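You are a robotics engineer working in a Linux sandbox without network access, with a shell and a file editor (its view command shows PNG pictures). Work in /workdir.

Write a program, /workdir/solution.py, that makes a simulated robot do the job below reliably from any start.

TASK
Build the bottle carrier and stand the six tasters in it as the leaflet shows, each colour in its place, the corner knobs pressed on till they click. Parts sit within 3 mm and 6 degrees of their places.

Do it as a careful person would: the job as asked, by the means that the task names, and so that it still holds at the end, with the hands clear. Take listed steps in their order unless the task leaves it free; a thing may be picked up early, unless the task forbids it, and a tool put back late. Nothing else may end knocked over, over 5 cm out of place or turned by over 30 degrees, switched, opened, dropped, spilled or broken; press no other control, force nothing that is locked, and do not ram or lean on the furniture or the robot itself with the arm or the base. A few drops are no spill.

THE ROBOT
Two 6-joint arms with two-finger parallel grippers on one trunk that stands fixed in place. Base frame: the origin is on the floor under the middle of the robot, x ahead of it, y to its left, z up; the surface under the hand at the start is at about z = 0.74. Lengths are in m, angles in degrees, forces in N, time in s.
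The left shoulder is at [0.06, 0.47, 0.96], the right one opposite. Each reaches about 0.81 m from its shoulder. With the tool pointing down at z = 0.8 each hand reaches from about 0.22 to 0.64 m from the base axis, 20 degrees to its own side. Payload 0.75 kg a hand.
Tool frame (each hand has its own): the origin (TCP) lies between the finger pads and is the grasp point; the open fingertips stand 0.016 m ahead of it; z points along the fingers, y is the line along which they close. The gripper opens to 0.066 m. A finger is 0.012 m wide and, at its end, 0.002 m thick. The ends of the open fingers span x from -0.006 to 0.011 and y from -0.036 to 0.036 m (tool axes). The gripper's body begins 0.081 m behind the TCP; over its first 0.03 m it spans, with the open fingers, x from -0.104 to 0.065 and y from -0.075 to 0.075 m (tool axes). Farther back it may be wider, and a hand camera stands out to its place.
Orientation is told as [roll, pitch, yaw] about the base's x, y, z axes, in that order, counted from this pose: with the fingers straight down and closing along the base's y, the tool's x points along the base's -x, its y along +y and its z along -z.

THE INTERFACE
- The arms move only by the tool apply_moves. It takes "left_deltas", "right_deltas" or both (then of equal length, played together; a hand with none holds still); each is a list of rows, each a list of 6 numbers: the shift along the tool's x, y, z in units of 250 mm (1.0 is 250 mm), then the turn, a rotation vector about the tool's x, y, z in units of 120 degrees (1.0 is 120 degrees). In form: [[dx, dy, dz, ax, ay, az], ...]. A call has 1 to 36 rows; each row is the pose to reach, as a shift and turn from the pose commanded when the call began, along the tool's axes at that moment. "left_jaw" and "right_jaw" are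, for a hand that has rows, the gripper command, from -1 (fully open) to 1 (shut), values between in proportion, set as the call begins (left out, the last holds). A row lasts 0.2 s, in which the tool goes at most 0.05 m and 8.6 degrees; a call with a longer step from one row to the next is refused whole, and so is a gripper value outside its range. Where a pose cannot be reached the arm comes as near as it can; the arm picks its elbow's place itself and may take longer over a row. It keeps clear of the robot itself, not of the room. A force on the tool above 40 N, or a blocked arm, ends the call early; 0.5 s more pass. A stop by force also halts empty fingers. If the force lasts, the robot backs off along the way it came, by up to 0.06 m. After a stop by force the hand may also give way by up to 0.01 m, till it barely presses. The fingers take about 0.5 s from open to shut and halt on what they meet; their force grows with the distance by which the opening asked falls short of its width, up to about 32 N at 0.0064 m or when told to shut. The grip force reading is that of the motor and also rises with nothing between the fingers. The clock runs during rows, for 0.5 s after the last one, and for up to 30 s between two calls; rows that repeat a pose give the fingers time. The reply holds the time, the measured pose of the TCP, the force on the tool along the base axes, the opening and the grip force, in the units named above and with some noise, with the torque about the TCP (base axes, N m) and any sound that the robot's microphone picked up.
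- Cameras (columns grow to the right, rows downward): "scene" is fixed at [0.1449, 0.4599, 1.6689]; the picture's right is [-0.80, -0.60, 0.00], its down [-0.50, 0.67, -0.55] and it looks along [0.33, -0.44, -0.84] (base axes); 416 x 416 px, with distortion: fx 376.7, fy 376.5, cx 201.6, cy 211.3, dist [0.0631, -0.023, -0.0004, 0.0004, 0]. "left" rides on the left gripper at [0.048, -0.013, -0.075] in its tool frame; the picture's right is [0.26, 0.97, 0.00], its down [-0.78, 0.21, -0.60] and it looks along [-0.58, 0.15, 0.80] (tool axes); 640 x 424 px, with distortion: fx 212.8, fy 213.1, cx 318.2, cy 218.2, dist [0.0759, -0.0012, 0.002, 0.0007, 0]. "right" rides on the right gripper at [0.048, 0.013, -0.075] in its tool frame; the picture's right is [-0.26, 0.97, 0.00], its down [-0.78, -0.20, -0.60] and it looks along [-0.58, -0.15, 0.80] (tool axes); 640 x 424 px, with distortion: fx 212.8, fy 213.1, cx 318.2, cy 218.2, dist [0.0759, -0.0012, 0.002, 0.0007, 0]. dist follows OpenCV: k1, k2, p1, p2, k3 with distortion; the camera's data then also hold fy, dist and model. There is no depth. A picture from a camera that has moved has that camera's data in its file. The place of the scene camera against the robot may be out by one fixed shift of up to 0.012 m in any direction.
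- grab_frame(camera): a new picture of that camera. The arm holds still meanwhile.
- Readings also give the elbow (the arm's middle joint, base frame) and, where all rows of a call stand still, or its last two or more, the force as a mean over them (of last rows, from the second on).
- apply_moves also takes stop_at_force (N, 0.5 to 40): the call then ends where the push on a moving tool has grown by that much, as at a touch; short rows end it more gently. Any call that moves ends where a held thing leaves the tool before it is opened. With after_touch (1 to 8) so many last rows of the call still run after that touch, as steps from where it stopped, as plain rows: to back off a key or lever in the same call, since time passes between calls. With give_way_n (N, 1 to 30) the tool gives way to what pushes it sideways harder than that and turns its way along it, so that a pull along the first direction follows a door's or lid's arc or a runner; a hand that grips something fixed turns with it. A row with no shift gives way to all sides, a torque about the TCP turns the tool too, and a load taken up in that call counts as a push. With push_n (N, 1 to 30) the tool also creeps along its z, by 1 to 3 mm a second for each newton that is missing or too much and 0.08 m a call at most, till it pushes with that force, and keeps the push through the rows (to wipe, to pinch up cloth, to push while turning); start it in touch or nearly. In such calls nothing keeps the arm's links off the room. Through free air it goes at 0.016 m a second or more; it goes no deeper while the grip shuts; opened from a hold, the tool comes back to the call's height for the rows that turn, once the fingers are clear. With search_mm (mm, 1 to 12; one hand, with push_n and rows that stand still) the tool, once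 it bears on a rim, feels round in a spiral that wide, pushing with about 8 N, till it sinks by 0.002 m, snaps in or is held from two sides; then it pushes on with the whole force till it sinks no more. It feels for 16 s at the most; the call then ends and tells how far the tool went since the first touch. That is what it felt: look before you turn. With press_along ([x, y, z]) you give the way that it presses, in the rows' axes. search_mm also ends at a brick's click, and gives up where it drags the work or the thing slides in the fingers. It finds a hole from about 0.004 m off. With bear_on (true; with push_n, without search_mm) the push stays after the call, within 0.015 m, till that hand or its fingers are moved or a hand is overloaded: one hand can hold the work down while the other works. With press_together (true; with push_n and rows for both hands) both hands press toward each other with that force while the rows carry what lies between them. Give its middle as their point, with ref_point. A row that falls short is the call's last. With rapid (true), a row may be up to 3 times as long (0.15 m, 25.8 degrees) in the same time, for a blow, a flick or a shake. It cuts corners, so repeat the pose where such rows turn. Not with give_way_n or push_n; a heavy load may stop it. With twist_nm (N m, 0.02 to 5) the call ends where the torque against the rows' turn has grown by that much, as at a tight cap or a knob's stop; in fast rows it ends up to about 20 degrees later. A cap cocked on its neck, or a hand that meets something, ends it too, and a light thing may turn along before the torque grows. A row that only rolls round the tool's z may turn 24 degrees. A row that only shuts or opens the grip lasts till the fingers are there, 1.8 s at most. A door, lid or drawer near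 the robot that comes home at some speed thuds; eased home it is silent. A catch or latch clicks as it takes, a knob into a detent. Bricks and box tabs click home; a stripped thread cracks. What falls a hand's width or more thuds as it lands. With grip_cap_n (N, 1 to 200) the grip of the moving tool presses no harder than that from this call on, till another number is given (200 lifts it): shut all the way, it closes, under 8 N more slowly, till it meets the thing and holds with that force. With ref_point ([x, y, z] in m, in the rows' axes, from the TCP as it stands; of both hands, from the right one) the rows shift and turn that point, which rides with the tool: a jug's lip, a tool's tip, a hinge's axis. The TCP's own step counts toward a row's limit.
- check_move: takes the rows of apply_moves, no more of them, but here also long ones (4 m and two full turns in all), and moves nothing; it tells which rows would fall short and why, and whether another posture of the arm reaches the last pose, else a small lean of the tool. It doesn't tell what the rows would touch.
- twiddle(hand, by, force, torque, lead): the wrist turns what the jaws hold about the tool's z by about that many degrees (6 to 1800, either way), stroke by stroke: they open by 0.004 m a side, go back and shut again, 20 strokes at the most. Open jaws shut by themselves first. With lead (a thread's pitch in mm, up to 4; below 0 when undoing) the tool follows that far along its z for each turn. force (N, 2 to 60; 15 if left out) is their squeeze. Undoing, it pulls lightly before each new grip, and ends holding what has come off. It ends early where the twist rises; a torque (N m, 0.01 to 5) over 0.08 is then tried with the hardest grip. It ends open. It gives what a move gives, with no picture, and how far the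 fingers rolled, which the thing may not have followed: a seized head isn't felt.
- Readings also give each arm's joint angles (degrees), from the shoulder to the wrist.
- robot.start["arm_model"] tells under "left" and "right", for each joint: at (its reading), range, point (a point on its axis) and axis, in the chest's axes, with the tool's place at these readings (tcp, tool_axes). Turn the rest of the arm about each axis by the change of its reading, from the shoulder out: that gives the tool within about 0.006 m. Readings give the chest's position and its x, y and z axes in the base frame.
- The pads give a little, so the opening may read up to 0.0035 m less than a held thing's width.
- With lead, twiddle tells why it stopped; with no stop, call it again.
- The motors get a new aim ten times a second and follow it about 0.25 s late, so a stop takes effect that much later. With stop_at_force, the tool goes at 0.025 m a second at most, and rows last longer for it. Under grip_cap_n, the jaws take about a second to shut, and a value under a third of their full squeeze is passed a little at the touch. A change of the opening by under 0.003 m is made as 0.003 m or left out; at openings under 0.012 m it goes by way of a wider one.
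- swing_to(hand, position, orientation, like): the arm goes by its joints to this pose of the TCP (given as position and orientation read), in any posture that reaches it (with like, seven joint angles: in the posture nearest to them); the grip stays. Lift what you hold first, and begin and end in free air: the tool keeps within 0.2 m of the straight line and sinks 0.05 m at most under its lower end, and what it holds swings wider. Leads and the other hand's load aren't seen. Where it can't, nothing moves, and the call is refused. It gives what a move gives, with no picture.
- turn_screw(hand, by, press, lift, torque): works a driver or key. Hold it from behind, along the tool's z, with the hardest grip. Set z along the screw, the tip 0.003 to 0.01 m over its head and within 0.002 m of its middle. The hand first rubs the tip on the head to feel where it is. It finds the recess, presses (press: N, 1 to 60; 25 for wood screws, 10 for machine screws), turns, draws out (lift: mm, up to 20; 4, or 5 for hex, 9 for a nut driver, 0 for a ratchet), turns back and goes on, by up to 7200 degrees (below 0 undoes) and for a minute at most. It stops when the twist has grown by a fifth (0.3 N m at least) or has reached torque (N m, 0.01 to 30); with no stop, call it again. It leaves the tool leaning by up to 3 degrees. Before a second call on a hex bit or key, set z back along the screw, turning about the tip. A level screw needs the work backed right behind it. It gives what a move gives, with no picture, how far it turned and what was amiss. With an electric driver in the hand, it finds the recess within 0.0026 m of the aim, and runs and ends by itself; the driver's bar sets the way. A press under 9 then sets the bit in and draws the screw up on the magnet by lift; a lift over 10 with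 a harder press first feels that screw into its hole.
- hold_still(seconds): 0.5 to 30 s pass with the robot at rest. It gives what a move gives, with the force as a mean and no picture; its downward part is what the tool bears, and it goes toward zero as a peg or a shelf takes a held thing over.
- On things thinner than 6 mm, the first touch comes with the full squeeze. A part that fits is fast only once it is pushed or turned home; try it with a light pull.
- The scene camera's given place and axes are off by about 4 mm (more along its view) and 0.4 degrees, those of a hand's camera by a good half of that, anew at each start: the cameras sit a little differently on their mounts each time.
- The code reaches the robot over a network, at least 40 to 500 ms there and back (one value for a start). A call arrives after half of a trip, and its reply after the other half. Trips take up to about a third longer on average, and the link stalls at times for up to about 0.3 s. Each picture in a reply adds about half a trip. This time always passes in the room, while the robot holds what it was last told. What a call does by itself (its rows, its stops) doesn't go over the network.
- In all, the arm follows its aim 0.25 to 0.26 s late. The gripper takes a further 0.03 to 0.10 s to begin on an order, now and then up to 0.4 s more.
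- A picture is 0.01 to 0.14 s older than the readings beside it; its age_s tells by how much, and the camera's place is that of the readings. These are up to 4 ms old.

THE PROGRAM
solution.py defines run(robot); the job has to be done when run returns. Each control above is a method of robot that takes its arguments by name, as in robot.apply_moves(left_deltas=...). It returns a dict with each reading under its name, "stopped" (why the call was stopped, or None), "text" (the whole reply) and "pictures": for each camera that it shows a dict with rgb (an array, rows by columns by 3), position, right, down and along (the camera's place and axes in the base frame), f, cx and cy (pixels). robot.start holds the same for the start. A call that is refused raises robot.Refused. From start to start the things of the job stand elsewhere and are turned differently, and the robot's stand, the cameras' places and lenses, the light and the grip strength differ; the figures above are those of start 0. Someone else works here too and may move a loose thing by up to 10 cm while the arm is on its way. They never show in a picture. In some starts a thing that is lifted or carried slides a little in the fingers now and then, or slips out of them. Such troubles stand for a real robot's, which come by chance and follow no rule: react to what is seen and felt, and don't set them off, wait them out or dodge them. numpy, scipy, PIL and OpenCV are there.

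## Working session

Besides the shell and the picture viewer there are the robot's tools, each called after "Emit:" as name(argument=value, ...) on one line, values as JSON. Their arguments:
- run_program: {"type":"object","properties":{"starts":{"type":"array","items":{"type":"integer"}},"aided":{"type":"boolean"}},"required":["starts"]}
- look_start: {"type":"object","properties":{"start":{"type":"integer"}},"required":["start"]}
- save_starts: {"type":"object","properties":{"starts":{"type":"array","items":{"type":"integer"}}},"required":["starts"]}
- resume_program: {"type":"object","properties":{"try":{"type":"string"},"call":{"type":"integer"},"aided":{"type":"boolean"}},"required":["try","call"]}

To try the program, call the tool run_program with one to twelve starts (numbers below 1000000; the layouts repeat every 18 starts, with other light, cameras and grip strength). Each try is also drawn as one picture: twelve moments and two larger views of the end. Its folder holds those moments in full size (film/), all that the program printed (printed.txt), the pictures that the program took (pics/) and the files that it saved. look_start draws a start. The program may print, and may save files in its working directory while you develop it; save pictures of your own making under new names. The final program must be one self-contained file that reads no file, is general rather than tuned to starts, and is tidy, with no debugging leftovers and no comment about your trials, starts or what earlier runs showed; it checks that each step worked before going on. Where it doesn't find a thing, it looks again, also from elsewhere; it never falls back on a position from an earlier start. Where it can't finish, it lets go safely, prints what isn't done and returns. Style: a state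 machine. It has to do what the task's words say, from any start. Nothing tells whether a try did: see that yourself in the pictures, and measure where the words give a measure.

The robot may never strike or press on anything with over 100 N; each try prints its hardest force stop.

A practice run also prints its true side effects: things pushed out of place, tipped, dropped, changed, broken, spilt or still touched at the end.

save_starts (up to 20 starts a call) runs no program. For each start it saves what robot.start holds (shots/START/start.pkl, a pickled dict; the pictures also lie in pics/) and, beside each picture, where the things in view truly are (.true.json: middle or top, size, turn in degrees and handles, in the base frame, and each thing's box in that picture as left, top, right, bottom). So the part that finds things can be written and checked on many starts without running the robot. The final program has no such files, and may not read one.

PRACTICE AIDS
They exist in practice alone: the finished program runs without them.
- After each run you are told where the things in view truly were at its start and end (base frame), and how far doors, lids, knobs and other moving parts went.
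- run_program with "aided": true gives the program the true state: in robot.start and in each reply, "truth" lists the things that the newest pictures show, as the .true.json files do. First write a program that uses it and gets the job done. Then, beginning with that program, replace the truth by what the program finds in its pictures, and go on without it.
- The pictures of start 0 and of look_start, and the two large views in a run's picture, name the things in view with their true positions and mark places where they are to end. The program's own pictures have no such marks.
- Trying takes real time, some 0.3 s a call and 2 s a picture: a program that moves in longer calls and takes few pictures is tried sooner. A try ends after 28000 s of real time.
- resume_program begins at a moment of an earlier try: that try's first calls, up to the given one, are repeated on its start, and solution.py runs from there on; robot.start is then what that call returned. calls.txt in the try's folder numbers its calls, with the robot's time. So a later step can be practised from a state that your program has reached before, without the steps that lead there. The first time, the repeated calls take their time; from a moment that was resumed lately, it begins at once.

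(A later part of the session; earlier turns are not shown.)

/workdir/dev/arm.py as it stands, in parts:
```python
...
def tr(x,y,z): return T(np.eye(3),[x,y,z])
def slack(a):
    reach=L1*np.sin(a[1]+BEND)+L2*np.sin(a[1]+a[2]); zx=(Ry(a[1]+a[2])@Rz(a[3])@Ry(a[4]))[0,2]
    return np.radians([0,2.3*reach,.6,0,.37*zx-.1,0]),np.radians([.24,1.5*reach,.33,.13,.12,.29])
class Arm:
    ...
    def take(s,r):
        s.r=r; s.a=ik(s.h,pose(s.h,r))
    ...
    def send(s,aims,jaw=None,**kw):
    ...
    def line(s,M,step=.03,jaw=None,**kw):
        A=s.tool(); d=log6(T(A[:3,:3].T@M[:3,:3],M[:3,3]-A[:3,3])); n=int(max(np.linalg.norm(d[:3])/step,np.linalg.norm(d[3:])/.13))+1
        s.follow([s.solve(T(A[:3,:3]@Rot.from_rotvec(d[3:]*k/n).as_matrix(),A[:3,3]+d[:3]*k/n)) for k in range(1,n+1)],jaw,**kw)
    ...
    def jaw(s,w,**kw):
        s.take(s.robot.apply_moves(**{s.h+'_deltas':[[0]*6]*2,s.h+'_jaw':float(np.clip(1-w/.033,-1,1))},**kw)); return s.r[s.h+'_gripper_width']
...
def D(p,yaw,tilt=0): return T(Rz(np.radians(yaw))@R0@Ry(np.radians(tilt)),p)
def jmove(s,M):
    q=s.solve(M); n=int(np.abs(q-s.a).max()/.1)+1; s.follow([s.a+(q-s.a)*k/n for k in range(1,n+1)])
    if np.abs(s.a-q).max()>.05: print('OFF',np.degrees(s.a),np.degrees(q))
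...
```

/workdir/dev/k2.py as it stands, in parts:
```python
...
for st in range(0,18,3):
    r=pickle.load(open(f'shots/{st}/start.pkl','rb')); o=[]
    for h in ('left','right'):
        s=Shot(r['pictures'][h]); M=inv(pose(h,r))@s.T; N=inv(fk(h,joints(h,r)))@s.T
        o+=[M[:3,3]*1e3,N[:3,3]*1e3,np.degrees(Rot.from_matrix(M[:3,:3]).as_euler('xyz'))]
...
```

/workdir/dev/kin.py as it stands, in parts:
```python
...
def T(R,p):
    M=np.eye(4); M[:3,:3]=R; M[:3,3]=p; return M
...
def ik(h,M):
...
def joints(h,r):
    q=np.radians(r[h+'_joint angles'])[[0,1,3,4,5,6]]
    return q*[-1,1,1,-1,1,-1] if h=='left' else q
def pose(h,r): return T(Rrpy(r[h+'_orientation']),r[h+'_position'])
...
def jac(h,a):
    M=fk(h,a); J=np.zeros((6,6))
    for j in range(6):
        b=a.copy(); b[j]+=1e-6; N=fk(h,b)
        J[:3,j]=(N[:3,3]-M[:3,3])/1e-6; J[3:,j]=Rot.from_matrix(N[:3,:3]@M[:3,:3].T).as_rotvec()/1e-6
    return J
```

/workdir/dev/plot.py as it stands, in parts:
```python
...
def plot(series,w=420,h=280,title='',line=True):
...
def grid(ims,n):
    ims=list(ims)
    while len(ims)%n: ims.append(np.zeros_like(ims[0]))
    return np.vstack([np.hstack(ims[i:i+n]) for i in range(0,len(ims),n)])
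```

```bash
cd /workdir && python3 - <<'E'
import sys; sys.path.insert(0,'dev')
from vis import *; from plot import *
ims=[]
for st in range(18):
    r=pickle.load(open(f'shots/{st}/start.pkl','rb'))
    im=np.ascontiguousarray(r['pictures']['right']['rgb'][::-1,::-1,::-1][100:,60:580]); im=cv2.resize(im,None,fx=.8,fy=.8,interpolation=cv2.INTER_AREA); cv2.putText(im,str(st),(5,20),0,.7,(255,255,0),2); ims.append(im)
cv2.imwrite('v/a.png',grid(ims,3))
for j in r['arm_model']['right']['joints'] if 'joints' in r['arm_model']['right'] else r['arm_model']['right']: print(j)
E
```

```text
at
range
point
axis
slides
tcp
tool_axes
```

View /workdir/v/a.png

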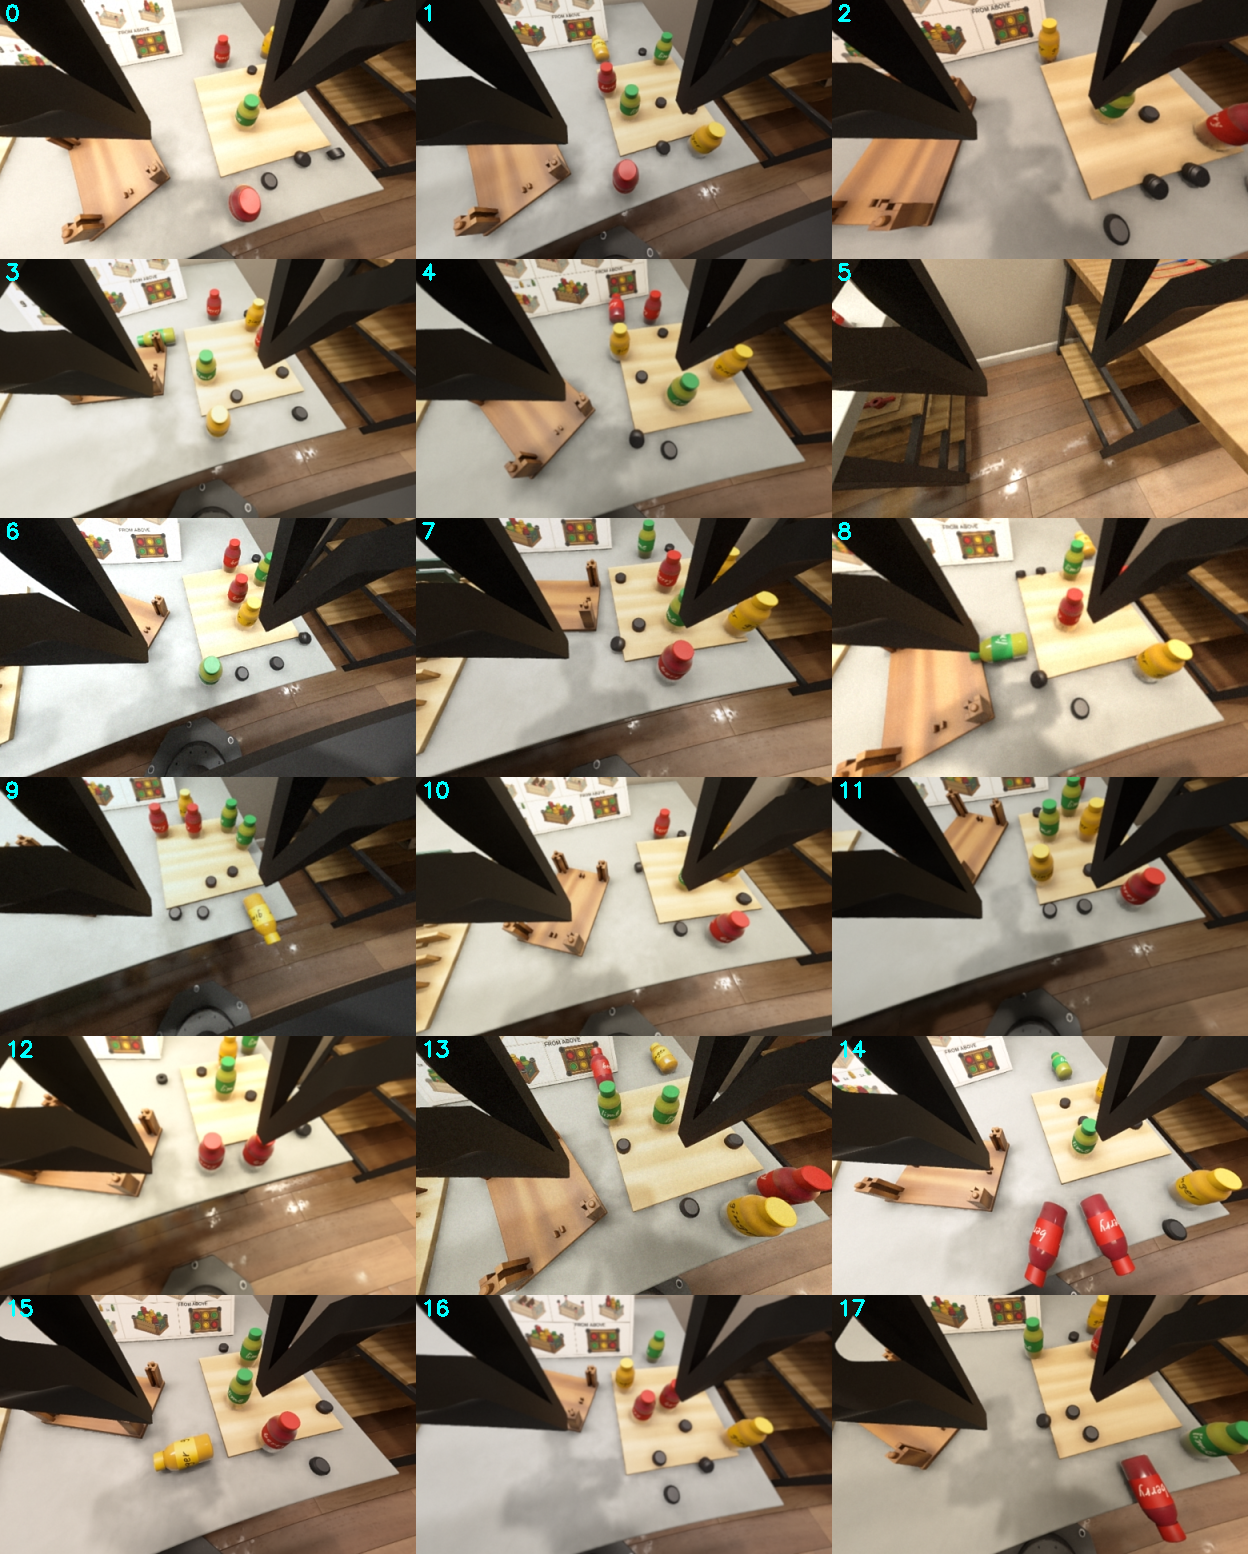

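```bash
cd /workdir && cat dev/t9.py; python3 - <<'E'
import pickle
r=pickle.load(open('/workdir/shots/0/start.pkl','rb'))
print(r['arm_model']['right']['range'],r['arm_model']['left']['range'])
import numpy as np
for st in range(18):
    r=pickle.load(open(f'/workdir/shots/{st}/start.pkl','rb'))
    print(st,r['left_position'],r['right_position'],r['right_orientation'],r['left_gripper_width'])
E
```

```text
import sys; sys.path.insert(0,'dev')
from t3 import *
F=pickle.load(open('dev/fits.pkl','rb')); F2=pickle.load(open('dev/fits2.pkl','rb')); g0=np.load('dev/g.npy')
gam=float(sys.argv[1]); g0[-1]=.018
g=g0.copy(); I=[k for k,f in enumerate(F2) if f['q']>.72 and f['n']>200]; S=[Shot(F[k][4]) for k in I]; Ms=[F2[k]['M'] for k in I]
cam=[(F2[k]['st']>0)*2+(F2[k]['h']=='right') for k in I]; K=np.zeros((4,4))
for s in S: finger_mask(s); s.img=((s.rgb.astype(np.float32)/255)**gam*255); s.f0,s.c0,s.k0=s.f.copy(),s.c.copy(),s.k.copy()
def setk(s,k): s.f=s.f0+k[0]; s.c=s.c0+k[1:3]; s.k=s.k0+[k[3]*.01,0,0,0,0]
for it in range(7):
    B,W,D,ids=points(g,.002); pts=lambda g:(lambda B:B[ids,0]+W*(B[ids,1]-B[ids,0]))(base_boxes(g)); X=pts(g)
    dX=np.stack([(pts(g+np.eye(len(g))[k]*1e-5)-X) for k in range(len(g))]); N=len(g)
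    H=np.diag([1e4]*N+[1]*16); H[0,0]=1e13; bb=np.zeros(N+16); rs=[]; oo=[]
    for k,s in enumerate(S):
        setk(s,K[cam[k]]); Ms[k],q,_=refine(s,B,X,D,Ms[k],(2,)); M=Ms[k]
        i,uv,n=vis_pts(s,B,X,D,M); R=2.5; o,gr=measure(s,uv,n,R); w=np.clip(gr/20,0,1)/(1+(o/.4)**2); Xc=app(M,X[i])
        J=np.stack([((s.px(app(exp(np.eye(6)[k]*1e-5),Xc))-uv)*n).sum(1)/1e-5 for k in range(6)],1)
        G=np.zeros((len(i),N+16)); G[:,:N]=np.stack([((s.px(app(M,X[i]+d[i]))-uv)*n).sum(1)/1e-5 for d in dX],1)
        for j in range(4):
            setk(s,K[cam[k]]+np.eye(4)[j]*.01); G[:,N+cam[k]*4+j]=((s.px(Xc)-uv)*n).sum(1)/.01
        setk(s,K[cam[k]])
        G=G-J@np.linalg.solve(J.T@(J*w[:,None]),J.T@(G*w[:,None])); H+=G.T@(G*w[:,None]); bb+=G.T@(w*o); rs.append(q); oo.append(o[gr>20])
    d=np.linalg.solve(H,bb)*1.3; g+=d[:N]; K+=d[N:].reshape(4,4)
print(gam,np.mean(rs).round(3),'mad',np.median(np.abs(np.concatenate(oo))).round(3),' '.join(f'{n}={v*1000:.2f}' for n,v in zip(GN,g)),'\n',K.ravel())
[[-175.0, 175.0], [-104.0, 70.0], [0.0, 0.0], [2.0, 178.0], [-175.0, 175.0], [-105.0, 126.0], [-175.0, 175.0]] [[-175.0, 175.0], [-104.0, 70.0], [0.0, 0.0], [2.0, 178.0], [-175.0, 175.0], [-105.0, 126.0], [-175.0, 175.0]]
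0 [0.3232, 0.1449, 1.0465] [0.3297, -0.1254, 1.0435] [-1.0, 0.8, 0.3] 0.0659
1 [0.4217, 0.2861, 1.0167] [0.2797, -0.0715, 1.0444] [-1.1, 0.7, 0.3] 0.0659
2 [0.261, 0.1268, 1.0769] [0.3907, -0.1434, 0.9599] [-0.8, 0.9, 0.4] 0.066
3 [0.4074, 0.3316, 1.0858] [0.284, -0.0479, 1.0491] [-1.1, 0.6, 0.4] 0.0659
4 [0.3247, 0.1413, 1.0372] [0.3351, -0.1098, 1.0314] [-1.0, 0.8, 0.3] 0.0659
5 [0.337, 0.1083, 1.0465] [0.3229, -0.718, 0.9851] [1.1, 1.1, 0.0] 0.066
6 [0.3219, 0.1464, 1.0141] [0.2808, -0.0685, 1.0522] [-1.0, 0.5, 0.3] 0.0661
7 [0.3335, 0.1169, 1.0097] [0.3251, -0.1362, 0.9864] [-0.9, 0.7, 0.2] 0.0659
8 [0.347, 0.2332, 1.0905] [0.3386, -0.097, 0.9894] [-1.0, 0.8, 0.2] 0.0661
9 [0.3481, 0.3529, 1.0335] [0.2838, -0.0495, 1.0434] [-1.1, 0.6, 0.4] 0.066
10 [0.3701, 0.1943, 1.0225] [0.2811, -0.064, 1.0527] [-1.0, 0.5, 0.3] 0.0661
11 [0.3308, 0.1259, 1.0477] [0.3256, -0.1375, 0.9871] [-0.9, 0.6, 0.1] 0.0661
12 [0.3613, 0.2095, 1.0198] [0.3439, -0.0745, 0.9798] [-1.0, 0.7, 0.3] 0.066
13 [0.407, 0.2624, 0.9988] [0.3493, -0.041, 0.9794] [-1.1, 0.8, 0.5] 0.0661
14 [0.3138, 0.1627, 1.0434] [0.3302, -0.1247, 1.0109] [-0.9, 0.8, 0.2] 0.0659
15 [0.2771, 0.0836, 1.0762] [0.3218, -0.1445, 1.003] [-0.9, 0.7, 0.4] 0.0659
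16 [0.3755, 0.1828, 0.9999] [0.3361, -0.1072, 1.0466] [-0.9, 0.8, 0.3] 0.0659
17 [0.4329, 0.3631, 1.0422] [0.3463, -0.0612, 0.9933] [-1.1, 0.8, 0.4] 0.066
```

```bash
cd /workdir && cat dev/kin.py dev/arm.py > solution.py && cat >> solution.py <<'E'
def run(robot):
    np.set_printoptions(precision=2,suppress=True,linewidth=200)
    log=[]
    R=Arm(robot,'right',[.25,-.45,1.03])
    L=Arm(robot,'left',[.3,.3,1.0],np.radians([-0.64,0.17,-0.11,2.21,0.64,-2.31]),np.array([-.76,-1.06,-.45])/1000)
    L.jmove(D([.38,.06,.90],-60,-10)); L.jaw(0)
    def rec(tag,aim): log.append((tag,aim.copy(),{k:v for k,v in L.r.items() if k not in('truth','pictures')}))
    c=ik('left',L.C)
    for k in range(6):
        L.take(robot.hold_still(seconds=2)); rec('creep',c)
    sag,dead=slack(L.a); c=L.a-sag; L.send([c])
    for k in range(4):
        L.take(robot.hold_still(seconds=2)); rec('relax',c)
    for j in range(6):
        for u in list(range(1,7))+list(range(5,-7,-1))+list(range(-5,1)):
            a=c.copy(); a[j]+=u*dead[j]*.5; L.send([a]); rec(j,a)
    L.jmove(D([.32,.17,.90],0,0)); L.line(D([.32,.17,.765],0,0))
    c=ik('left',L.C); M=L.C
    for k in range(14):
        a=ik('left',tr(0,0,-.002*k)@M); L.send([a,a,a]); rec('press',a)
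    for d in ([1,0,0],[0,1,0]):
      for k in list(range(1,7))+list(range(5,-1,-1)):
        a=ik('left',tr(*(np.array(d)*.002*k+[0,0,-.026]))@M); L.send([a,a,a]); rec('side',a)
    L.line(D([.32,.17,.9],0,0))
    pickle.dump(log,open('log.pkl','wb'))
E
```

```text
(no output)
```

Emit:
run_program(starts=[0], aided=true)

```text
start 0: the program ran to its end; ended at 259 s after 200 calls; force stops 1, the hardest at 40 N; side effects: none; picture: runs/012_start0/film.png
truly, at the start (base frame, m): carrier base middle [0.419, 0.043, 0.782], turned 22.0 degrees; side slat middle [0.332, 0.337, 0.765], turned -90.0 degrees; side slat middle [0.368, 0.337, 0.765], turned -90.0 degrees; side slat middle [0.404, 0.337, 0.765], turned -90.0 degrees; side slat middle [0.44, 0.337, 0.765], turned -90.0 degrees; long divider middle [0.476, 0.337, 0.772], turned -90.0 degrees; short divider middle [0.512, 0.336, 0.772], turned -90.0 degrees; short divider middle [0.548, 0.336, 0.772], turned -90.0 degrees; end board middle [0.584, 0.336, 0.78], turned -90.0 degrees; end board middle [0.62, 0.336, 0.78], turned -90.0 degrees; berry taster bottle middle [0.625, -0.239, 0.788], turned 167.0 degrees; ginger taster bottle middle [0.465, -0.302, 0.798], turned 130.0 degrees; lime taster bottle middle [0.544, -0.379, 0.798], turned 40.0 degrees; lime taster bottle middle [0.425, -0.23, 0.798], turned -108.0 degrees; ginger taster bottle middle [0.621, -0.387, 0.788], turned -149.0 degrees; berry taster bottle middle [0.286, -0.166, 0.788], turned 64.0 degrees
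truly, at the end (base frame, m): carrier base middle [0.419, 0.043, 0.782], turned 22.0 degrees; side slat middle [0.332, 0.337, 0.765], turned -90.0 degrees; side slat middle [0.368, 0.337, 0.765], turned -90.0 degrees; side slat middle [0.404, 0.337, 0.765], turned -90.0 degrees; side slat middle [0.44, 0.337, 0.765], turned -90.0 degrees; long divider middle [0.476, 0.337, 0.772], turned -90.0 degrees; short divider middle [0.512, 0.336, 0.772], turned -90.0 degrees; short divider middle [0.548, 0.336, 0.772], turned -90.0 degrees; end board middle [0.584, 0.336, 0.78], turned -90.0 degrees; end board middle [0.62, 0.336, 0.78], turned -90.0 degrees; berry taster bottle middle [0.625, -0.239, 0.788], turned 167.0 degrees; ginger taster bottle middle [0.465, -0.302, 0.798], turned 130.0 degrees; lime taster bottle middle [0.544, -0.379, 0.798], turned 40.0 degrees; lime taster bottle middle [0.425, -0.23, 0.798], turned -108.0 degrees; ginger taster bottle middle [0.621, -0.387, 0.788], turned -149.0 degrees; berry taster bottle middle [0.286, -0.166, 0.788], turned 64.0 degrees
STOP t: 220.9
left_position: [0.323, 0.1681, 0.757]
left_orientation: [-1.5, 0.5, 0.3]
left_wrist_force: [-2.9, 1.4, 1.1]
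left_mean force: [-9.29, 10.14, 37.84]
left_ft_torque: [-0.03, -0.1, -0.02]
left_gripper_width: 0.0
left_gripper_force: 0.0
left_joint angles: [48.3, 30.9, 0.0, 109.2, 2.2, 39.2, 46.8]
left_elbow: [0.1968, 0.3169, 1.187]
right_position: [0.2483, -0.45, 1.0267]
right_orientation: [-0.1, 0.6, 0.0]
right_wrist_force: [0.4, 0.8, 0.0]
right_mean force: [0.06, -0.86, 0.09]
right_ft_torque: [0.01, 0.04, 0.02]
right_gripper_width: 0.0659
right_gripper_force: 0.0
right_joint angles: [6.2, -31.9, 0.0, 125.7, -0.1, 86.9, 6.1]
right_elbow: [-0.047, -0.4822, 1.246]
left joints allow a turn about the tool's z of: [220.0, -130.0]
chest position: [-0.0, 0.0001, 0.9599]
chest axes: [[1.0, 0.0, 0.0], [0.0, 1.0, 0.0], [0.0, 0.0, 1.0]]
stops so far: 1, the hardest at 40 N
stopped in row 3 (left hand): the force on the tool passed its limit at 40 N (the readings are from after the stop); the commanded pose is now the measured one
```

```bash
cd /workdir && cat > dev/k3.py <<'E'
import sys; sys.path.insert(0,'dev')
from vis import *; from plot import *
np.set_printoptions(precision=2,suppress=True,linewidth=200)
L=pickle.load(open('runs/012_start0/log.pkl','rb')); h='left'
q=lambda r:ik(h,pose(h,r))
for tag,a,r in L:
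    if tag in('creep','relax'): print(tag,r['t'],np.array(r['left_position'])*1e3,np.degrees(q(r)-a))
ims=[]
for j in range(6):
    S=[(a,q(r),joints(h,r)) for tag,a,r in L if tag==j]; A=np.degrees([s[0][j] for s in S]); Q=np.degrees([s[1][j] for s in S])
    ims.append(plot([(A-A.mean(),Q-A.mean())],title=f'j{j}'))
cv2.imwrite('v/a.png',grid(ims,3))
for tag,a,r in L:
    if tag in('press','side'):
        F=np.array(r.get('left_mean force',r['left_wrist_force'])); print(tag,np.array(r['left_position'])*1e3,F,np.degrees(q(r)-a),jac(h,q(r)).T@np.r_[F,r['left_ft_torque']])
E
python3 dev/k3.py
```

```text
creep 11.2 [380.6  56.7 901.1] [ 0.08  0.7   0.61 -0.05  0.09 -0.19]
creep 14.1 [380.6  56.5 901.1] [ 0.07  0.73  0.56 -0.04  0.11 -0.21]
creep 16.9 [380.7  56.2 901.1] [ 0.06  0.79  0.46 -0.06  0.16 -0.11]
creep 19.8 [380.7  56.  901.1] [ 0.05  0.82  0.4  -0.06  0.18 -0.13]
creep 22.7 [380.7  55.9 901. ] [ 0.04  0.84  0.39 -0.06  0.17 -0.13]
creep 25.5 [380.6  55.7 900.9] [ 0.02  0.86  0.37 -0.05  0.17 -0.16]
relax 29.5 [380.2  56.2 901.3] [ 0.03  1.11  0.52 -0.07  0.28  0.05]
relax 32.4 [380.4  56.  901.5] [ 0.04  1.15  0.4  -0.09  0.36  0.16]
relax 35.3 [380.5  55.8 901.8] [ 0.04  1.11  0.42 -0.11  0.28  0.17]
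relax 38.1 [380.6  55.6 902. ] [ 0.03  1.14  0.33 -0.11  0.34  0.16]
press [323.1 166.9 767.7] [ 0.41 -0.56  2.68] [-0.37  0.44 -0.39  0.35  0.55 -0.51] [-0.06 -1.16 -0.79 -0.02 -0.1   0.04]
press [323.3 166.9 765.8] [-0.02 -1.18  2.75] [-0.32  0.42 -0.36  0.25  0.48 -0.38] [-0.34 -1.18 -0.83 -0.12 -0.08  0.02]
press [323.  166.9 763.1] [-0.09 -0.83  2.76] [-0.38  0.52 -0.37  0.35  0.46 -0.52] [-0.31 -1.11 -0.68 -0.05 -0.    0.06]
press [323.1 167.3 761.2] [ 0.31 -0.75  2.42] [-0.33  0.48 -0.32  0.35  0.45 -0.48] [-0.13 -1.01 -0.69 -0.06 -0.04  0.03]
press [323.2 167.7 759.3] [ 0.15 -1.15  2.8 ] [-0.28  0.44 -0.26  0.36  0.44 -0.43] [-0.3  -1.2  -0.84 -0.07 -0.07  0.04]
press [322.9 168.  756.9] [ 0.68 -0.77  3.86] [-0.29  0.44 -0.16  0.35  0.33 -0.43] [-0.06 -1.6  -1.04 -0.02 -0.06  0.06]
press [322.9 168.  756.8] [-0.58  0.52  7.9 ] [-0.26  0.14 -0.09  0.26  0.49 -0.43] [-0.13 -2.84 -1.04  0.02  0.31  0.09]
press [322.9 168.  756.8] [-1.85  1.73 12.51] [-0.26 -0.15 -0.08  0.27  0.77 -0.45] [-0.2  -4.22 -1.08 -0.05  0.75  0.09]
press [323.  168.  756.8] [-2.8   3.32 16.67] [-0.28 -0.47 -0.04  0.41  0.97 -0.58] [-0.07 -5.44 -1.04  0.    1.17  0.09]
press [323.  168.  756.7] [-4.97  4.59 20.95] [-0.28 -0.74 -0.03  0.42  1.24 -0.6 ] [-0.36 -6.62 -0.79 -0.14  1.69  0.06]
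press [323.1 168.  756.7] [-5.33  5.8  24.79] [-0.27 -1.03 -0.03  0.44  1.53 -0.61] [-0.19 -7.84 -0.96 -0.07  2.    0.1 ]
press [323.1 168.  756.7] [-6.47  7.88 29.35] [-0.27 -1.33 -0.01  0.45  1.81 -0.63] [ 0.03 -9.15 -0.81 -0.03  2.49  0.08]
press [323.2 167.9 756.6] [-8.    9.18 33.97] [-0.27 -1.59 -0.03  0.47  2.09 -0.65] [ -0.1  -10.5   -0.76  -0.07   2.97   0.08]
press [323.  168.1 757. ] [-9.29 10.14 37.84] [-0.23 -1.95  0.    0.37  2.49 -0.55] [ -0.16 -12.45  -1.56  -0.04   2.56   0.02]
side [322.7 168.5 757.1] [-3.56  2.9   0.89] [-0.47 -2.1   0.27  0.47  2.56 -0.86] [-0.27  0.45  1.66 -0.08  0.79 -0.04]
side [324.8 167.6 758.1] [-4.78  3.56  2.2 ] [-0.52 -2.23  0.28  0.38  2.48 -0.74] [-0.47  0.23  2.   -0.13  1.1  -0.03]
side [326.6 167.4 758. ] [-5.11  4.18  2.25] [-0.55 -2.21  0.28  0.38  2.46 -0.77] [-0.4   0.29  2.23 -0.1   1.18 -0.03]
side [329.1 167.6 758. ] [-4.52  3.94  2.96] [-0.48 -2.18  0.24  0.38  2.48 -0.7 ] [-0.25 -0.04  1.91 -0.08  1.14 -0.06]
side [330.4 168.  758.3] [-4.37  3.64  2.03] [-0.51 -2.32  0.44  0.38  2.41 -0.73] [-0.27  0.21  1.9  -0.1   1.02 -0.07]
side [333.1 167.8 758.2] [-4.85  3.97  2.35] [-0.42 -2.25  0.35  0.27  2.36 -0.56] [-0.34  0.21  2.09 -0.09  1.15 -0.04]
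side [333.2 167.6 758.2] [-3.2   3.03  2.61] [-0.26 -2.09  0.    0.38  2.48 -0.49] [-0.13 -0.17  1.36 -0.01  0.88 -0.01]
side [333.4 167.5 758.2] [-0.45  1.21  1.77] [-0.04 -1.91 -0.39  0.39  2.7  -0.28] [ 0.12 -0.38  0.25  0.12  0.33  0.07]
side [332.5 168.5 757.1] [ 2.86 -2.08 -0.04] [ 0.17 -1.69 -0.52  0.38  2.76 -0.05] [ 0.22 -0.6  -1.38  0.13 -0.6   0.08]
side [332.3 168.7 756.7] [ 4.82 -2.72  2.67] [ 0.38 -1.57 -0.66  0.38  2.65  0.05] [ 0.63 -1.99 -2.61  0.22 -0.9   0.08]
side [332.1 169.  756.8] [ 6.66 -4.26 -0.24] [ 0.59 -1.54 -0.78  0.39  2.58 -0.04] [ 0.76 -1.39 -3.16  0.28 -1.46  0.09]
side [330.9 169.7 757.1] [ 7.12 -4.17 -0.82] [ 0.71 -1.62 -0.72  0.51  2.53 -0.21] [ 0.91 -1.24 -3.19  0.36 -1.55  0.1 ]
side [330.4 170.  757.1] [ 6.67 -4.42 -0.66] [ 0.49 -1.51 -0.95  0.52  2.65 -0.45] [ 0.73 -1.22 -3.12  0.29 -1.47  0.08]
side [328.8 170.9 757.2] [ 6.01 -5.11 -0.54] [ 0.22 -1.57 -0.88  0.53  2.63 -0.73] [ 0.4  -1.28 -3.16  0.12 -1.47  0.02]
side [327.8 172.3 757.2] [ 5.8  -5.36 -0.88] [ 0.05 -1.61 -0.82  0.54  2.6  -0.8 ] [ 0.3  -1.18 -3.15  0.1  -1.51 -0.01]
side [326.3 173.4 757.3] [ 5.3  -5.3  -0.46] [-0.16 -1.7  -0.67  0.43  2.47 -0.84] [ 0.23 -1.24 -3.05 -0.04 -1.4  -0.07]
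side [325.8 173.9 757.3] [ 5.15 -5.88 -1.11] [-0.36 -1.56 -0.98  0.45  2.78 -0.95] [ 0.02 -1.07 -3.08 -0.08 -1.48 -0.06]
side [324.9 175.5 757. ] [ 4.99 -6.18 -0.55] [-0.5  -1.56 -0.9   0.44  2.7  -0.89] [-0.14 -1.3  -3.23 -0.12 -1.49 -0.03]
side [324.4 176.1 757.1] [ 2.11 -2.18 -0.99] [-0.29 -1.78 -0.47  0.42  2.63 -0.66] [ 0.05 -0.3  -1.2   0.01 -0.68 -0.01]
side [324.1 176.4 757.1] [ 0.2   0.45 -0.18] [-0.09 -1.94 -0.12  0.4   2.6  -0.43] [ 0.12 -0.    0.01  0.12 -0.07  0.06]
side [323.7 176.5 757.1] [-2.16  3.51  0.91] [ 0.08 -2.09  0.21  0.37  2.57 -0.25] [0.2  0.37 1.48 0.19 0.71 0.09]
side [325.  174.8 757.6] [-3.38  5.01  2.45] [ 0.24 -2.14  0.17  0.37  2.51 -0.08] [0.25 0.14 2.   0.17 1.08 0.08]
side [323.9 172.6 758.4] [-3.53  5.11  2.16] [ 0.1  -2.32  0.32  0.37  2.54 -0.22] [0.24 0.28 2.12 0.16 1.11 0.06]
side [323.7 171.  757.9] [-3.55  5.18  2.04] [ 0.12 -2.29  0.43  0.36  2.4  -0.29] [0.19 0.35 2.19 0.21 1.14 0.11]
```

View /workdir/v/a.png

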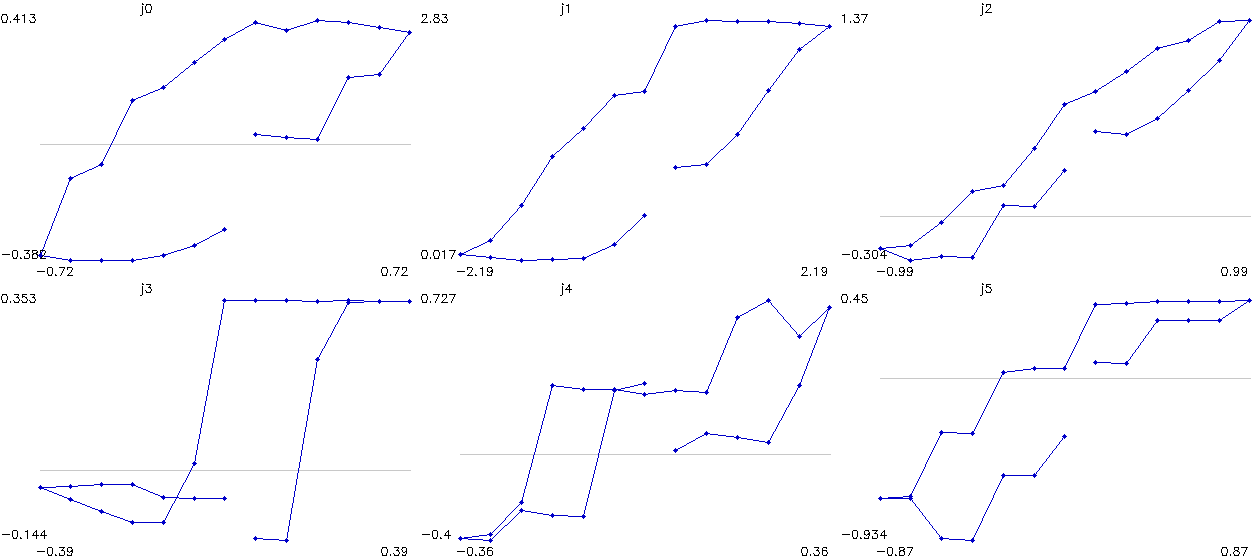

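```bash
cd /workdir && cat > dev/k4.py <<'E'
import sys; sys.path.insert(0,'dev')
from vis import *; from plot import *
np.set_printoptions(precision=2,suppress=True,linewidth=200)
L=pickle.load(open('runs/012_start0/log.pkl','rb')); h='left'
q=lambda r:ik(h,pose(h,r))
K=np.array([87,258,240,45,94,17])
for j in (1,3,5):
    print('j',j); S=[(a,r) for tag,a,r in L if tag==j]; a0=S[-1][0]
    for a,r in S[:19]:
        m=q(r); tau=jac(h,m).T@np.r_[r['left_wrist_force'],r['left_ft_torque']]
        print(np.degrees(a-a0)[j].round(2),np.degrees(m-a0),np.degrees(joints(h,r)-a0),np.degrees(m-tau/K-a),np.array(r['left_position'])*1e3)
E
python3 dev/k4.py
```

```text
j 1
0.37 [-0.28  1.1   0.49 -0.06  0.02  0.24] [-0.3   1.17  0.34 -0.11  0.15  0.3 ] [-0.11  0.92  0.63  0.09  0.03  0.31] [378.7  53.7 901.7]
0.73 [-0.27  1.14  0.44 -0.04  0.02  0.14] [-0.3   1.17  0.34 -0.11  0.05  0.3 ] [-0.48  0.7   0.57 -0.17 -0.06 -0.09] [378.9  53.6 901.6]
1.1 [-0.25  1.49  0.42 -0.1   0.    0.2 ] [-0.2   1.57  0.34 -0.11 -0.05  0.3 ] [-0.27  0.62  0.45 -0.12 -0.2   0.06] [378.8  53.8 898.5]
1.46 [-0.25  2.01  0.5  -0.07  0.12  0.2 ] [-0.2   2.07  0.34 -0.11  0.15  0.3 ] [-0.21  0.5   0.03 -0.12 -0.71  0.09] [378.   54.9 893.3]
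1.83 [-0.24  2.49  0.45 -0.07  0.18  0.12] [-0.2   2.57  0.34 -0.11  0.25  0.2 ] [-0.03  0.54 -0.14 -0.01 -0.78  0.01] [377.7  55.4 889.1]
2.19 [-0.23  2.76  0.39 -0.08 -0.02  0.15] [-0.2   2.87  0.24 -0.01  0.05  0.2 ] [-0.14  0.73  0.34  0.03 -0.33  0.04] [378.2  54.9 887.1]
1.83 [-0.22  2.79  0.38 -0.03  0.16  0.13] [-0.2   2.87  0.24 -0.01  0.25  0.2 ] [ 0.01  0.98  0.24  0.12 -0.09  0.15] [378.   55.5 886.8]
1.46 [-0.2   2.81  0.32 -0.06  0.09  0.17] [-0.2   2.87  0.24 -0.01  0.15  0.2 ] [-0.13  1.38  0.56 -0.03  0.48  0.08] [378.4  55.2 886.9]
1.1 [-0.19  2.81  0.31 -0.1   0.42  0.19] [-0.2   2.87  0.24 -0.01  0.45  0.2 ] [-0.21  1.41 -0.05 -0.26  0.08 -0.04] [377.7  56.  886.8]
0.73 [-0.18  2.83  0.23 -0.08  0.58  0.18] [-0.2   2.87  0.14 -0.01  0.55  0.2 ] [-0.1   1.62 -0.15 -0.11  0.39  0.06] [377.7  56.2 887. ]
0.37 [-0.15  2.76  0.3  -0.11  0.38  0.13] [-0.2   2.87  0.14 -0.01  0.45  0.2 ] [-0.03  2.01  0.1  -0.14  0.43 -0.03] [378.1  56.  887.4]
0.0 [-0.14  1.99  0.32 -0.12  0.01  0.13] [-0.2   2.17  0.04 -0.01  0.15  0.2 ] [ 0.1   1.84  0.75 -0.01  0.99 -0.08] [379.5  54.4 894.5]
-0.37 [-0.16  1.95  0.23 -0.06  0.34  0.08] [-0.2   2.07  0.14 -0.01  0.45  0.2 ] [-0.02  1.93  0.21 -0.07  0.75 -0.13] [379.1  54.9 895.2]
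-0.73 [-0.15  1.56  0.24 -0.03  0.3   0.05] [-0.1   1.67  0.04 -0.01  0.45  0.2 ] [ 0.05  2.03  0.39 -0.03  0.86 -0.22] [379.5  54.6 898.7]
-1.1 [-0.13  1.24  0.12 -0.11  0.35  0.1 ] [-0.1   1.27  0.04 -0.01  0.35  0.1 ] [-0.15  2.15  0.41 -0.23  1.11 -0.25] [380.   54.  902.3]
-1.46 [-0.11  0.66  0.24 -0.17  0.11  0.24] [-0.1   0.77  0.04 -0.11  0.25  0.2 ] [-0.09  2.07  0.82 -0.05  1.25  0.44] [380.5  53.4 907.1]
-1.83 [-0.11  0.24  0.23 -0.07 -0.09  0.17] [-0.1   0.37  0.14 -0.11  0.05  0.2 ] [ 0.26  1.93  0.77  0.14  1.05 -0.  ] [381.4  52.7 911.1]
-2.19 [-0.12  0.08  0.31 -0.13  0.21  0.19] [-0.1   0.17  0.14 -0.11  0.35  0.2 ] [ 0.26  1.96  0.42  0.05  0.78 -0.06] [380.4  53.5 911.9]
-1.83 [-0.11  0.05  0.22 -0.09  0.02  0.18] [-0.1   0.17  0.14 -0.11  0.05  0.2 ] [-0.27  1.77  0.7  -0.2   1.04 -0.01] [381.3  52.8 912.9]
j 3
0.06 [ 0.01  0.91  0.26 -0.14  0.04  0.26] [-0.    0.97  0.14 -0.11  0.05  0.3 ] [0.38 1.04 0.62 0.1  0.55 0.37] [381.4  54.2 904.7]
0.13 [ 0.02  0.9   0.3  -0.14  0.01  0.27] [ 0.1   0.97  0.14 -0.11  0.05  0.3 ] [-0.21  1.15  0.62 -0.34  0.31  0.39] [381.4  54.3 904.6]
0.19 [0.08 0.89 0.31 0.23 0.35 0.33] [0.1  0.97 0.14 0.29 0.45 0.3 ] [ 0.04  0.74 -0.3  -0.08 -0.63  0.06] [381.9  56.3 904.3]
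0.26 [0.05 0.89 0.31 0.35 0.33 0.25] [-0.    0.97  0.14  0.29  0.45  0.3 ] [ 0.02  0.85 -0.05  0.07 -0.32  0.13] [382.   56.3 904.3]
0.32 [0.04 0.91 0.29 0.35 0.34 0.24] [-0.    0.97  0.14  0.29  0.45  0.3 ] [-0.21  0.73 -0.14 -0.18 -0.31  0.05] [382.   56.2 904.3]
0.39 [0.04 0.91 0.29 0.35 0.34 0.24] [-0.    1.07  0.14  0.29  0.45  0.2 ] [-0.04  0.76 -0.21 -0.17 -0.46  0.15] [382.   56.2 904.3]
0.32 [0.04 0.93 0.23 0.35 0.38 0.24] [-0.    1.07  0.04  0.29  0.45  0.2 ] [-0.13  0.81 -0.24 -0.12 -0.42  0.2 ] [382.1  56.1 904.4]
0.26 [0.04 0.94 0.2  0.35 0.39 0.23] [-0.    1.07  0.04  0.29  0.45  0.2 ] [-0.14  0.83 -0.24 -0.04 -0.35  0.22] [382.1  56.  904.4]
0.19 [0.04 0.96 0.18 0.35 0.4  0.24] [-0.    1.07  0.04  0.39  0.45  0.2 ] [-0.02  1.09  0.16  0.13  0.16  0.14] [382.2  56.  904.4]
0.13 [0.04 0.98 0.17 0.35 0.39 0.23] [-0.    1.07  0.04  0.39  0.45  0.2 ] [ 0.09  1.07  0.13  0.19  0.18 -0.02] [382.2  55.9 904.3]
0.06 [0.03 0.97 0.2  0.35 0.37 0.22] [-0.    1.07  0.04  0.39  0.45  0.2 ] [-0.12  0.82 -0.07  0.12  0.03 -0.01] [382.1  55.9 904.2]
0.0 [0.03 0.97 0.2  0.35 0.37 0.22] [-0.    1.07  0.04  0.39  0.45  0.2 ] [-0.26  0.99  0.06  0.14  0.09  0.16] [382.1  55.9 904.2]
-0.06 [0.02 0.98 0.21 0.02 0.2  0.18] [-0.    1.07  0.04 -0.01  0.35  0.2 ] [ 0.22  1.17  0.4   0.05  0.34 -0.27] [381.6  54.8 904.2]
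-0.13 [ 0.07  0.99  0.22 -0.11  0.2   0.29] [-0.    1.07  0.04 -0.01  0.35  0.2 ] [ 0.17  1.12  0.33 -0.08  0.22 -0.11] [381.6  54.9 904.1]
-0.19 [ 0.07  0.99  0.23 -0.11  0.18  0.29] [-0.    1.07  0.04 -0.01  0.35  0.2 ] [ 0.13  1.06  0.28 -0.02  0.17 -0.09] [381.6  54.9 904. ]
-0.26 [ 0.05  0.98  0.27 -0.08  0.15  0.17] [-0.    1.07  0.04 -0.01  0.25  0.1 ] [-0.27  1.04  0.17 -0.23 -0.12 -0.23] [381.5  54.9 903.9]
-0.32 [ 0.04  0.98  0.28 -0.06  0.14  0.05] [-0.    1.07  0.04 -0.01  0.25  0.1 ] [ 0.14  1.12  0.31  0.18  0.   -0.24] [381.5  54.9 903.9]
-0.39 [ 0.04  1.05  0.17 -0.03  0.28  0.03] [-0.    1.07  0.04 -0.01  0.25  0.1 ] [-0.08  1.1   0.38  0.18  0.61 -0.42] [381.5  54.9 903.8]
-0.32 [ 0.03  1.04  0.2  -0.03  0.25  0.02] [-0.    1.07  0.14 -0.01  0.25  0.1 ] [-0.09  1.14  0.4   0.13  0.51 -0.29] [381.4  54.9 903.7]
j 5
0.15 [ 0.06  1.1   0.28 -0.11  0.34  0.09] [ 0.1   1.17  0.14 -0.11  0.35  0.1 ] [ 0.27  1.08  0.08 -0.01 -0.03 -0.14] [381.   55.5 902.7]
0.29 [ 0.05  1.11  0.25 -0.11  0.35  0.08] [ 0.1   1.17  0.14 -0.11  0.35  0.1 ] [ 0.14  1.19  0.37 -0.03  0.46 -0.25] [381.   55.4 902.7]
0.44 [ 0.04  1.11  0.25 -0.06  0.35  0.33] [ 0.1   1.17  0.14 -0.11  0.35  0.5 ] [0.18 1.   0.06 0.   0.15 0.17] [381.   55.4 902.7]
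0.58 [ 0.04  1.11  0.25 -0.06  0.35  0.33] [ 0.1   1.17  0.14 -0.11  0.45  0.5 ] [ 0.2   1.17  0.2   0.01  0.2  -0.13] [381.   55.4 902.7]
0.72 [ 0.04  1.11  0.25 -0.06  0.35  0.33] [ 0.1   1.17  0.14 -0.11  0.45  0.5 ] [ 0.27  0.99  0.08  0.09  0.17 -0.21] [381.   55.4 902.7]
0.87 [0.09 1.12 0.22 0.23 0.33 0.45] [0.1  1.17 0.14 0.19 0.45 0.5 ] [-0.15  1.12  0.13  0.27  0.12 -0.03] [382.2  56.1 902.8]
0.72 [0.08 1.11 0.24 0.23 0.32 0.44] [0.1  1.17 0.14 0.19 0.45 0.5 ] [0.05 1.2  0.26 0.36 0.24 0.03] [382.1  56.1 902.8]
0.58 [0.08 1.11 0.24 0.23 0.32 0.44] [0.1  1.17 0.14 0.19 0.35 0.5 ] [ 0.01  1.15  0.21  0.13  0.23 -0.28] [382.1  56.1 902.8]
0.44 [0.08 1.11 0.24 0.23 0.32 0.44] [0.1  1.17 0.14 0.19 0.45 0.5 ] [-0.03  1.13  0.21  0.13  0.25 -0.01] [382.1  56.1 902.8]
0.29 [0.08 1.12 0.21 0.23 0.33 0.43] [0.1  1.17 0.14 0.19 0.45 0.5 ] [0.02 1.19 0.18 0.14 0.2  0.08] [382.1  56.  902.8]
0.15 [0.07 1.11 0.24 0.23 0.31 0.42] [0.1  1.17 0.14 0.19 0.45 0.5 ] [-0.13  1.09  0.22  0.04  0.28  0.16] [382.   56.  902.7]
0.0 [0.08 1.11 0.25 0.2  0.3  0.06] [0.1  1.17 0.14 0.19 0.45 0.1 ] [ 0.18  1.09  0.19  0.28  0.2  -0.14] [382.   56.  902.7]
-0.15 [0.08 1.11 0.25 0.2  0.3  0.06] [0.1  1.17 0.14 0.19 0.45 0.1 ] [0.05 1.07 0.22 0.14 0.27 0.01] [382.   56.  902.7]
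-0.29 [0.07 1.17 0.13 0.23 0.45 0.03] [-0.    1.17  0.14  0.19  0.45  0.1 ] [-0.05  0.94 -0.34  0.12 -0.17  0.18] [382.   56.  902.7]
-0.44 [ 0.05  1.15  0.14  0.29  0.44 -0.32] [-0.    1.27  0.04  0.29  0.45 -0.3 ] [ 0.1   1.19  0.17  0.39  0.45 -0.  ] [382.   56.  902.8]
-0.58 [ 0.05  1.16  0.15  0.29  0.42 -0.32] [-0.    1.27  0.04  0.29  0.45 -0.3 ] [0.04 1.17 0.11 0.31 0.33 0.22] [382.   56.  902.7]
-0.72 [ 0.06  1.16  0.16  0.26  0.41 -0.68] [-0.    1.27  0.04  0.29  0.45 -0.7 ] [ 0.13  1.2   0.17  0.29  0.38 -0.14] [382.   56.  902.7]
-0.87 [ 0.05  1.15  0.18  0.26  0.4  -0.69] [-0.    1.27  0.04  0.29  0.45 -0.7 ] [-0.19  1.15  0.21  0.08  0.45  0.01] [381.9  56.  902.7]
-0.72 [ 0.05  1.15  0.18  0.26  0.4  -0.69] [-0.    1.27  0.04  0.29  0.45 -0.7 ] [-0.03  1.14  0.11  0.23  0.27 -0.03] [381.9  56.  902.7]
```

```bash
cd /workdir && cat dev/kin.py dev/arm.py > solution.py && cat >> solution.py <<'E'
def run(robot):
    np.set_printoptions(precision=2,suppress=True,linewidth=200)
    log=[]
    R=Arm(robot,'right',[.25,-.45,1.03])
    L=Arm(robot,'left',[.3,.3,1.0],np.radians([-0.64,0.17,-0.11,2.21,0.64,-2.31]),np.array([-.76,-1.06,-.45])/1000)
    L.jmove(D([.38,.06,.90],-60,-10)); L.jaw(0)
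    def rec(tag,aim): log.append((tag,aim.copy(),{k:v for k,v in L.r.items() if k not in('truth','pictures')}))
    c=ik('left',L.C)
    for j in range(6):
        c[j]+=np.radians(2); L.send([c.copy()])
        for u in range(30):
            c[j]+=np.radians(.05); L.send([c.copy()]); rec(j,c)
    pickle.dump(log,open('log.pkl','wb'))
E
cat > dev/k5.py <<'E'
import sys,glob; sys.path.insert(0,'dev')
from vis import *; from plot import *
np.set_printoptions(precision=2,suppress=True,linewidth=200)
L=pickle.load(open(sorted(glob.glob('runs/*'))[-1]+'/log.pkl','rb')); h='left'
q=lambda r:ik(h,pose(h,r))
ims=[]
for j in range(6):
    S=[(a,q(r)) for tag,a,r in L if tag==j]; A=np.degrees([s[0][j] for s in S]); Q=np.degrees([s[1] for s in S])
    ims.append(plot([(A,Q[:,k]-Q[0,k]) for k in range(6)],title=f'j{j}',h=400))
cv2.imwrite('v/a.png',grid(ims,3))
E
```

```text
(no output)
```

Emit:
run_program(starts=[0], aided=true)

```text
start 0: the program ran to its end; ended at 212 s after 190 calls; force stops 0; side effects: none; picture: runs/013_start0/film.png
truly, at the start (base frame, m): carrier base middle [0.419, 0.043, 0.782], turned 22.0 degrees; side slat middle [0.332, 0.337, 0.765], turned -90.0 degrees; side slat middle [0.368, 0.337, 0.765], turned -90.0 degrees; side slat middle [0.404, 0.337, 0.765], turned -90.0 degrees; side slat middle [0.44, 0.337, 0.765], turned -90.0 degrees; long divider middle [0.476, 0.337, 0.772], turned -90.0 degrees; short divider middle [0.512, 0.336, 0.772], turned -90.0 degrees; short divider middle [0.548, 0.336, 0.772], turned -90.0 degrees; end board middle [0.584, 0.336, 0.78], turned -90.0 degrees; end board middle [0.62, 0.336, 0.78], turned -90.0 degrees; berry taster bottle middle [0.625, -0.239, 0.788],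 turned 167.0 degrees; ginger taster bottle middle [0.465, -0.302, 0.798], turned 130.0 degrees; lime taster bottle middle [0.544, -0.379, 0.798], turned 40.0 degrees; lime taster bottle middle [0.425, -0.23, 0.798], turned -108.0 degrees; ginger taster bottle middle [0.621, -0.387, 0.788], turned -149.0 degrees; berry taster bottle middle [0.286, -0.166, 0.788], turned 64.0 degrees
truly, at the end (base frame, m): carrier base middle [0.419, 0.043, 0.782], turned 22.0 degrees; side slat middle [0.332, 0.337, 0.765], turned -90.0 degrees; side slat middle [0.368, 0.337, 0.765], turned -90.0 degrees; side slat middle [0.404, 0.337, 0.765], turned -90.0 degrees; side slat middle [0.44, 0.337, 0.765], turned -90.0 degrees; long divider middle [0.476, 0.337, 0.772], turned -90.0 degrees; short divider middle [0.512, 0.336, 0.772], turned -90.0 degrees; short divider middle [0.548, 0.336, 0.772], turned -90.0 degrees; end board middle [0.584, 0.336, 0.78], turned -90.0 degrees; end board middle [0.62, 0.336, 0.78], turned -90.0 degrees; berry taster bottle middle [0.625, -0.239, 0.788], turned 167.0 degrees; ginger taster bottle middle [0.465, -0.302, 0.798], turned 130.0 degrees; lime taster bottle middle [0.544, -0.379, 0.798], turned 40.0 degrees; lime taster bottle middle [0.425, -0.23, 0.798], turned -108.0 degrees; ginger taster bottle middle [0.621, -0.387, 0.788], turned -149.0 degrees; berry taster bottle middle [0.286, -0.166, 0.788], turned 64.0 degrees
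```

```bash
cd /workdir && python3 dev/k5.py
```

```text
(no output)
```

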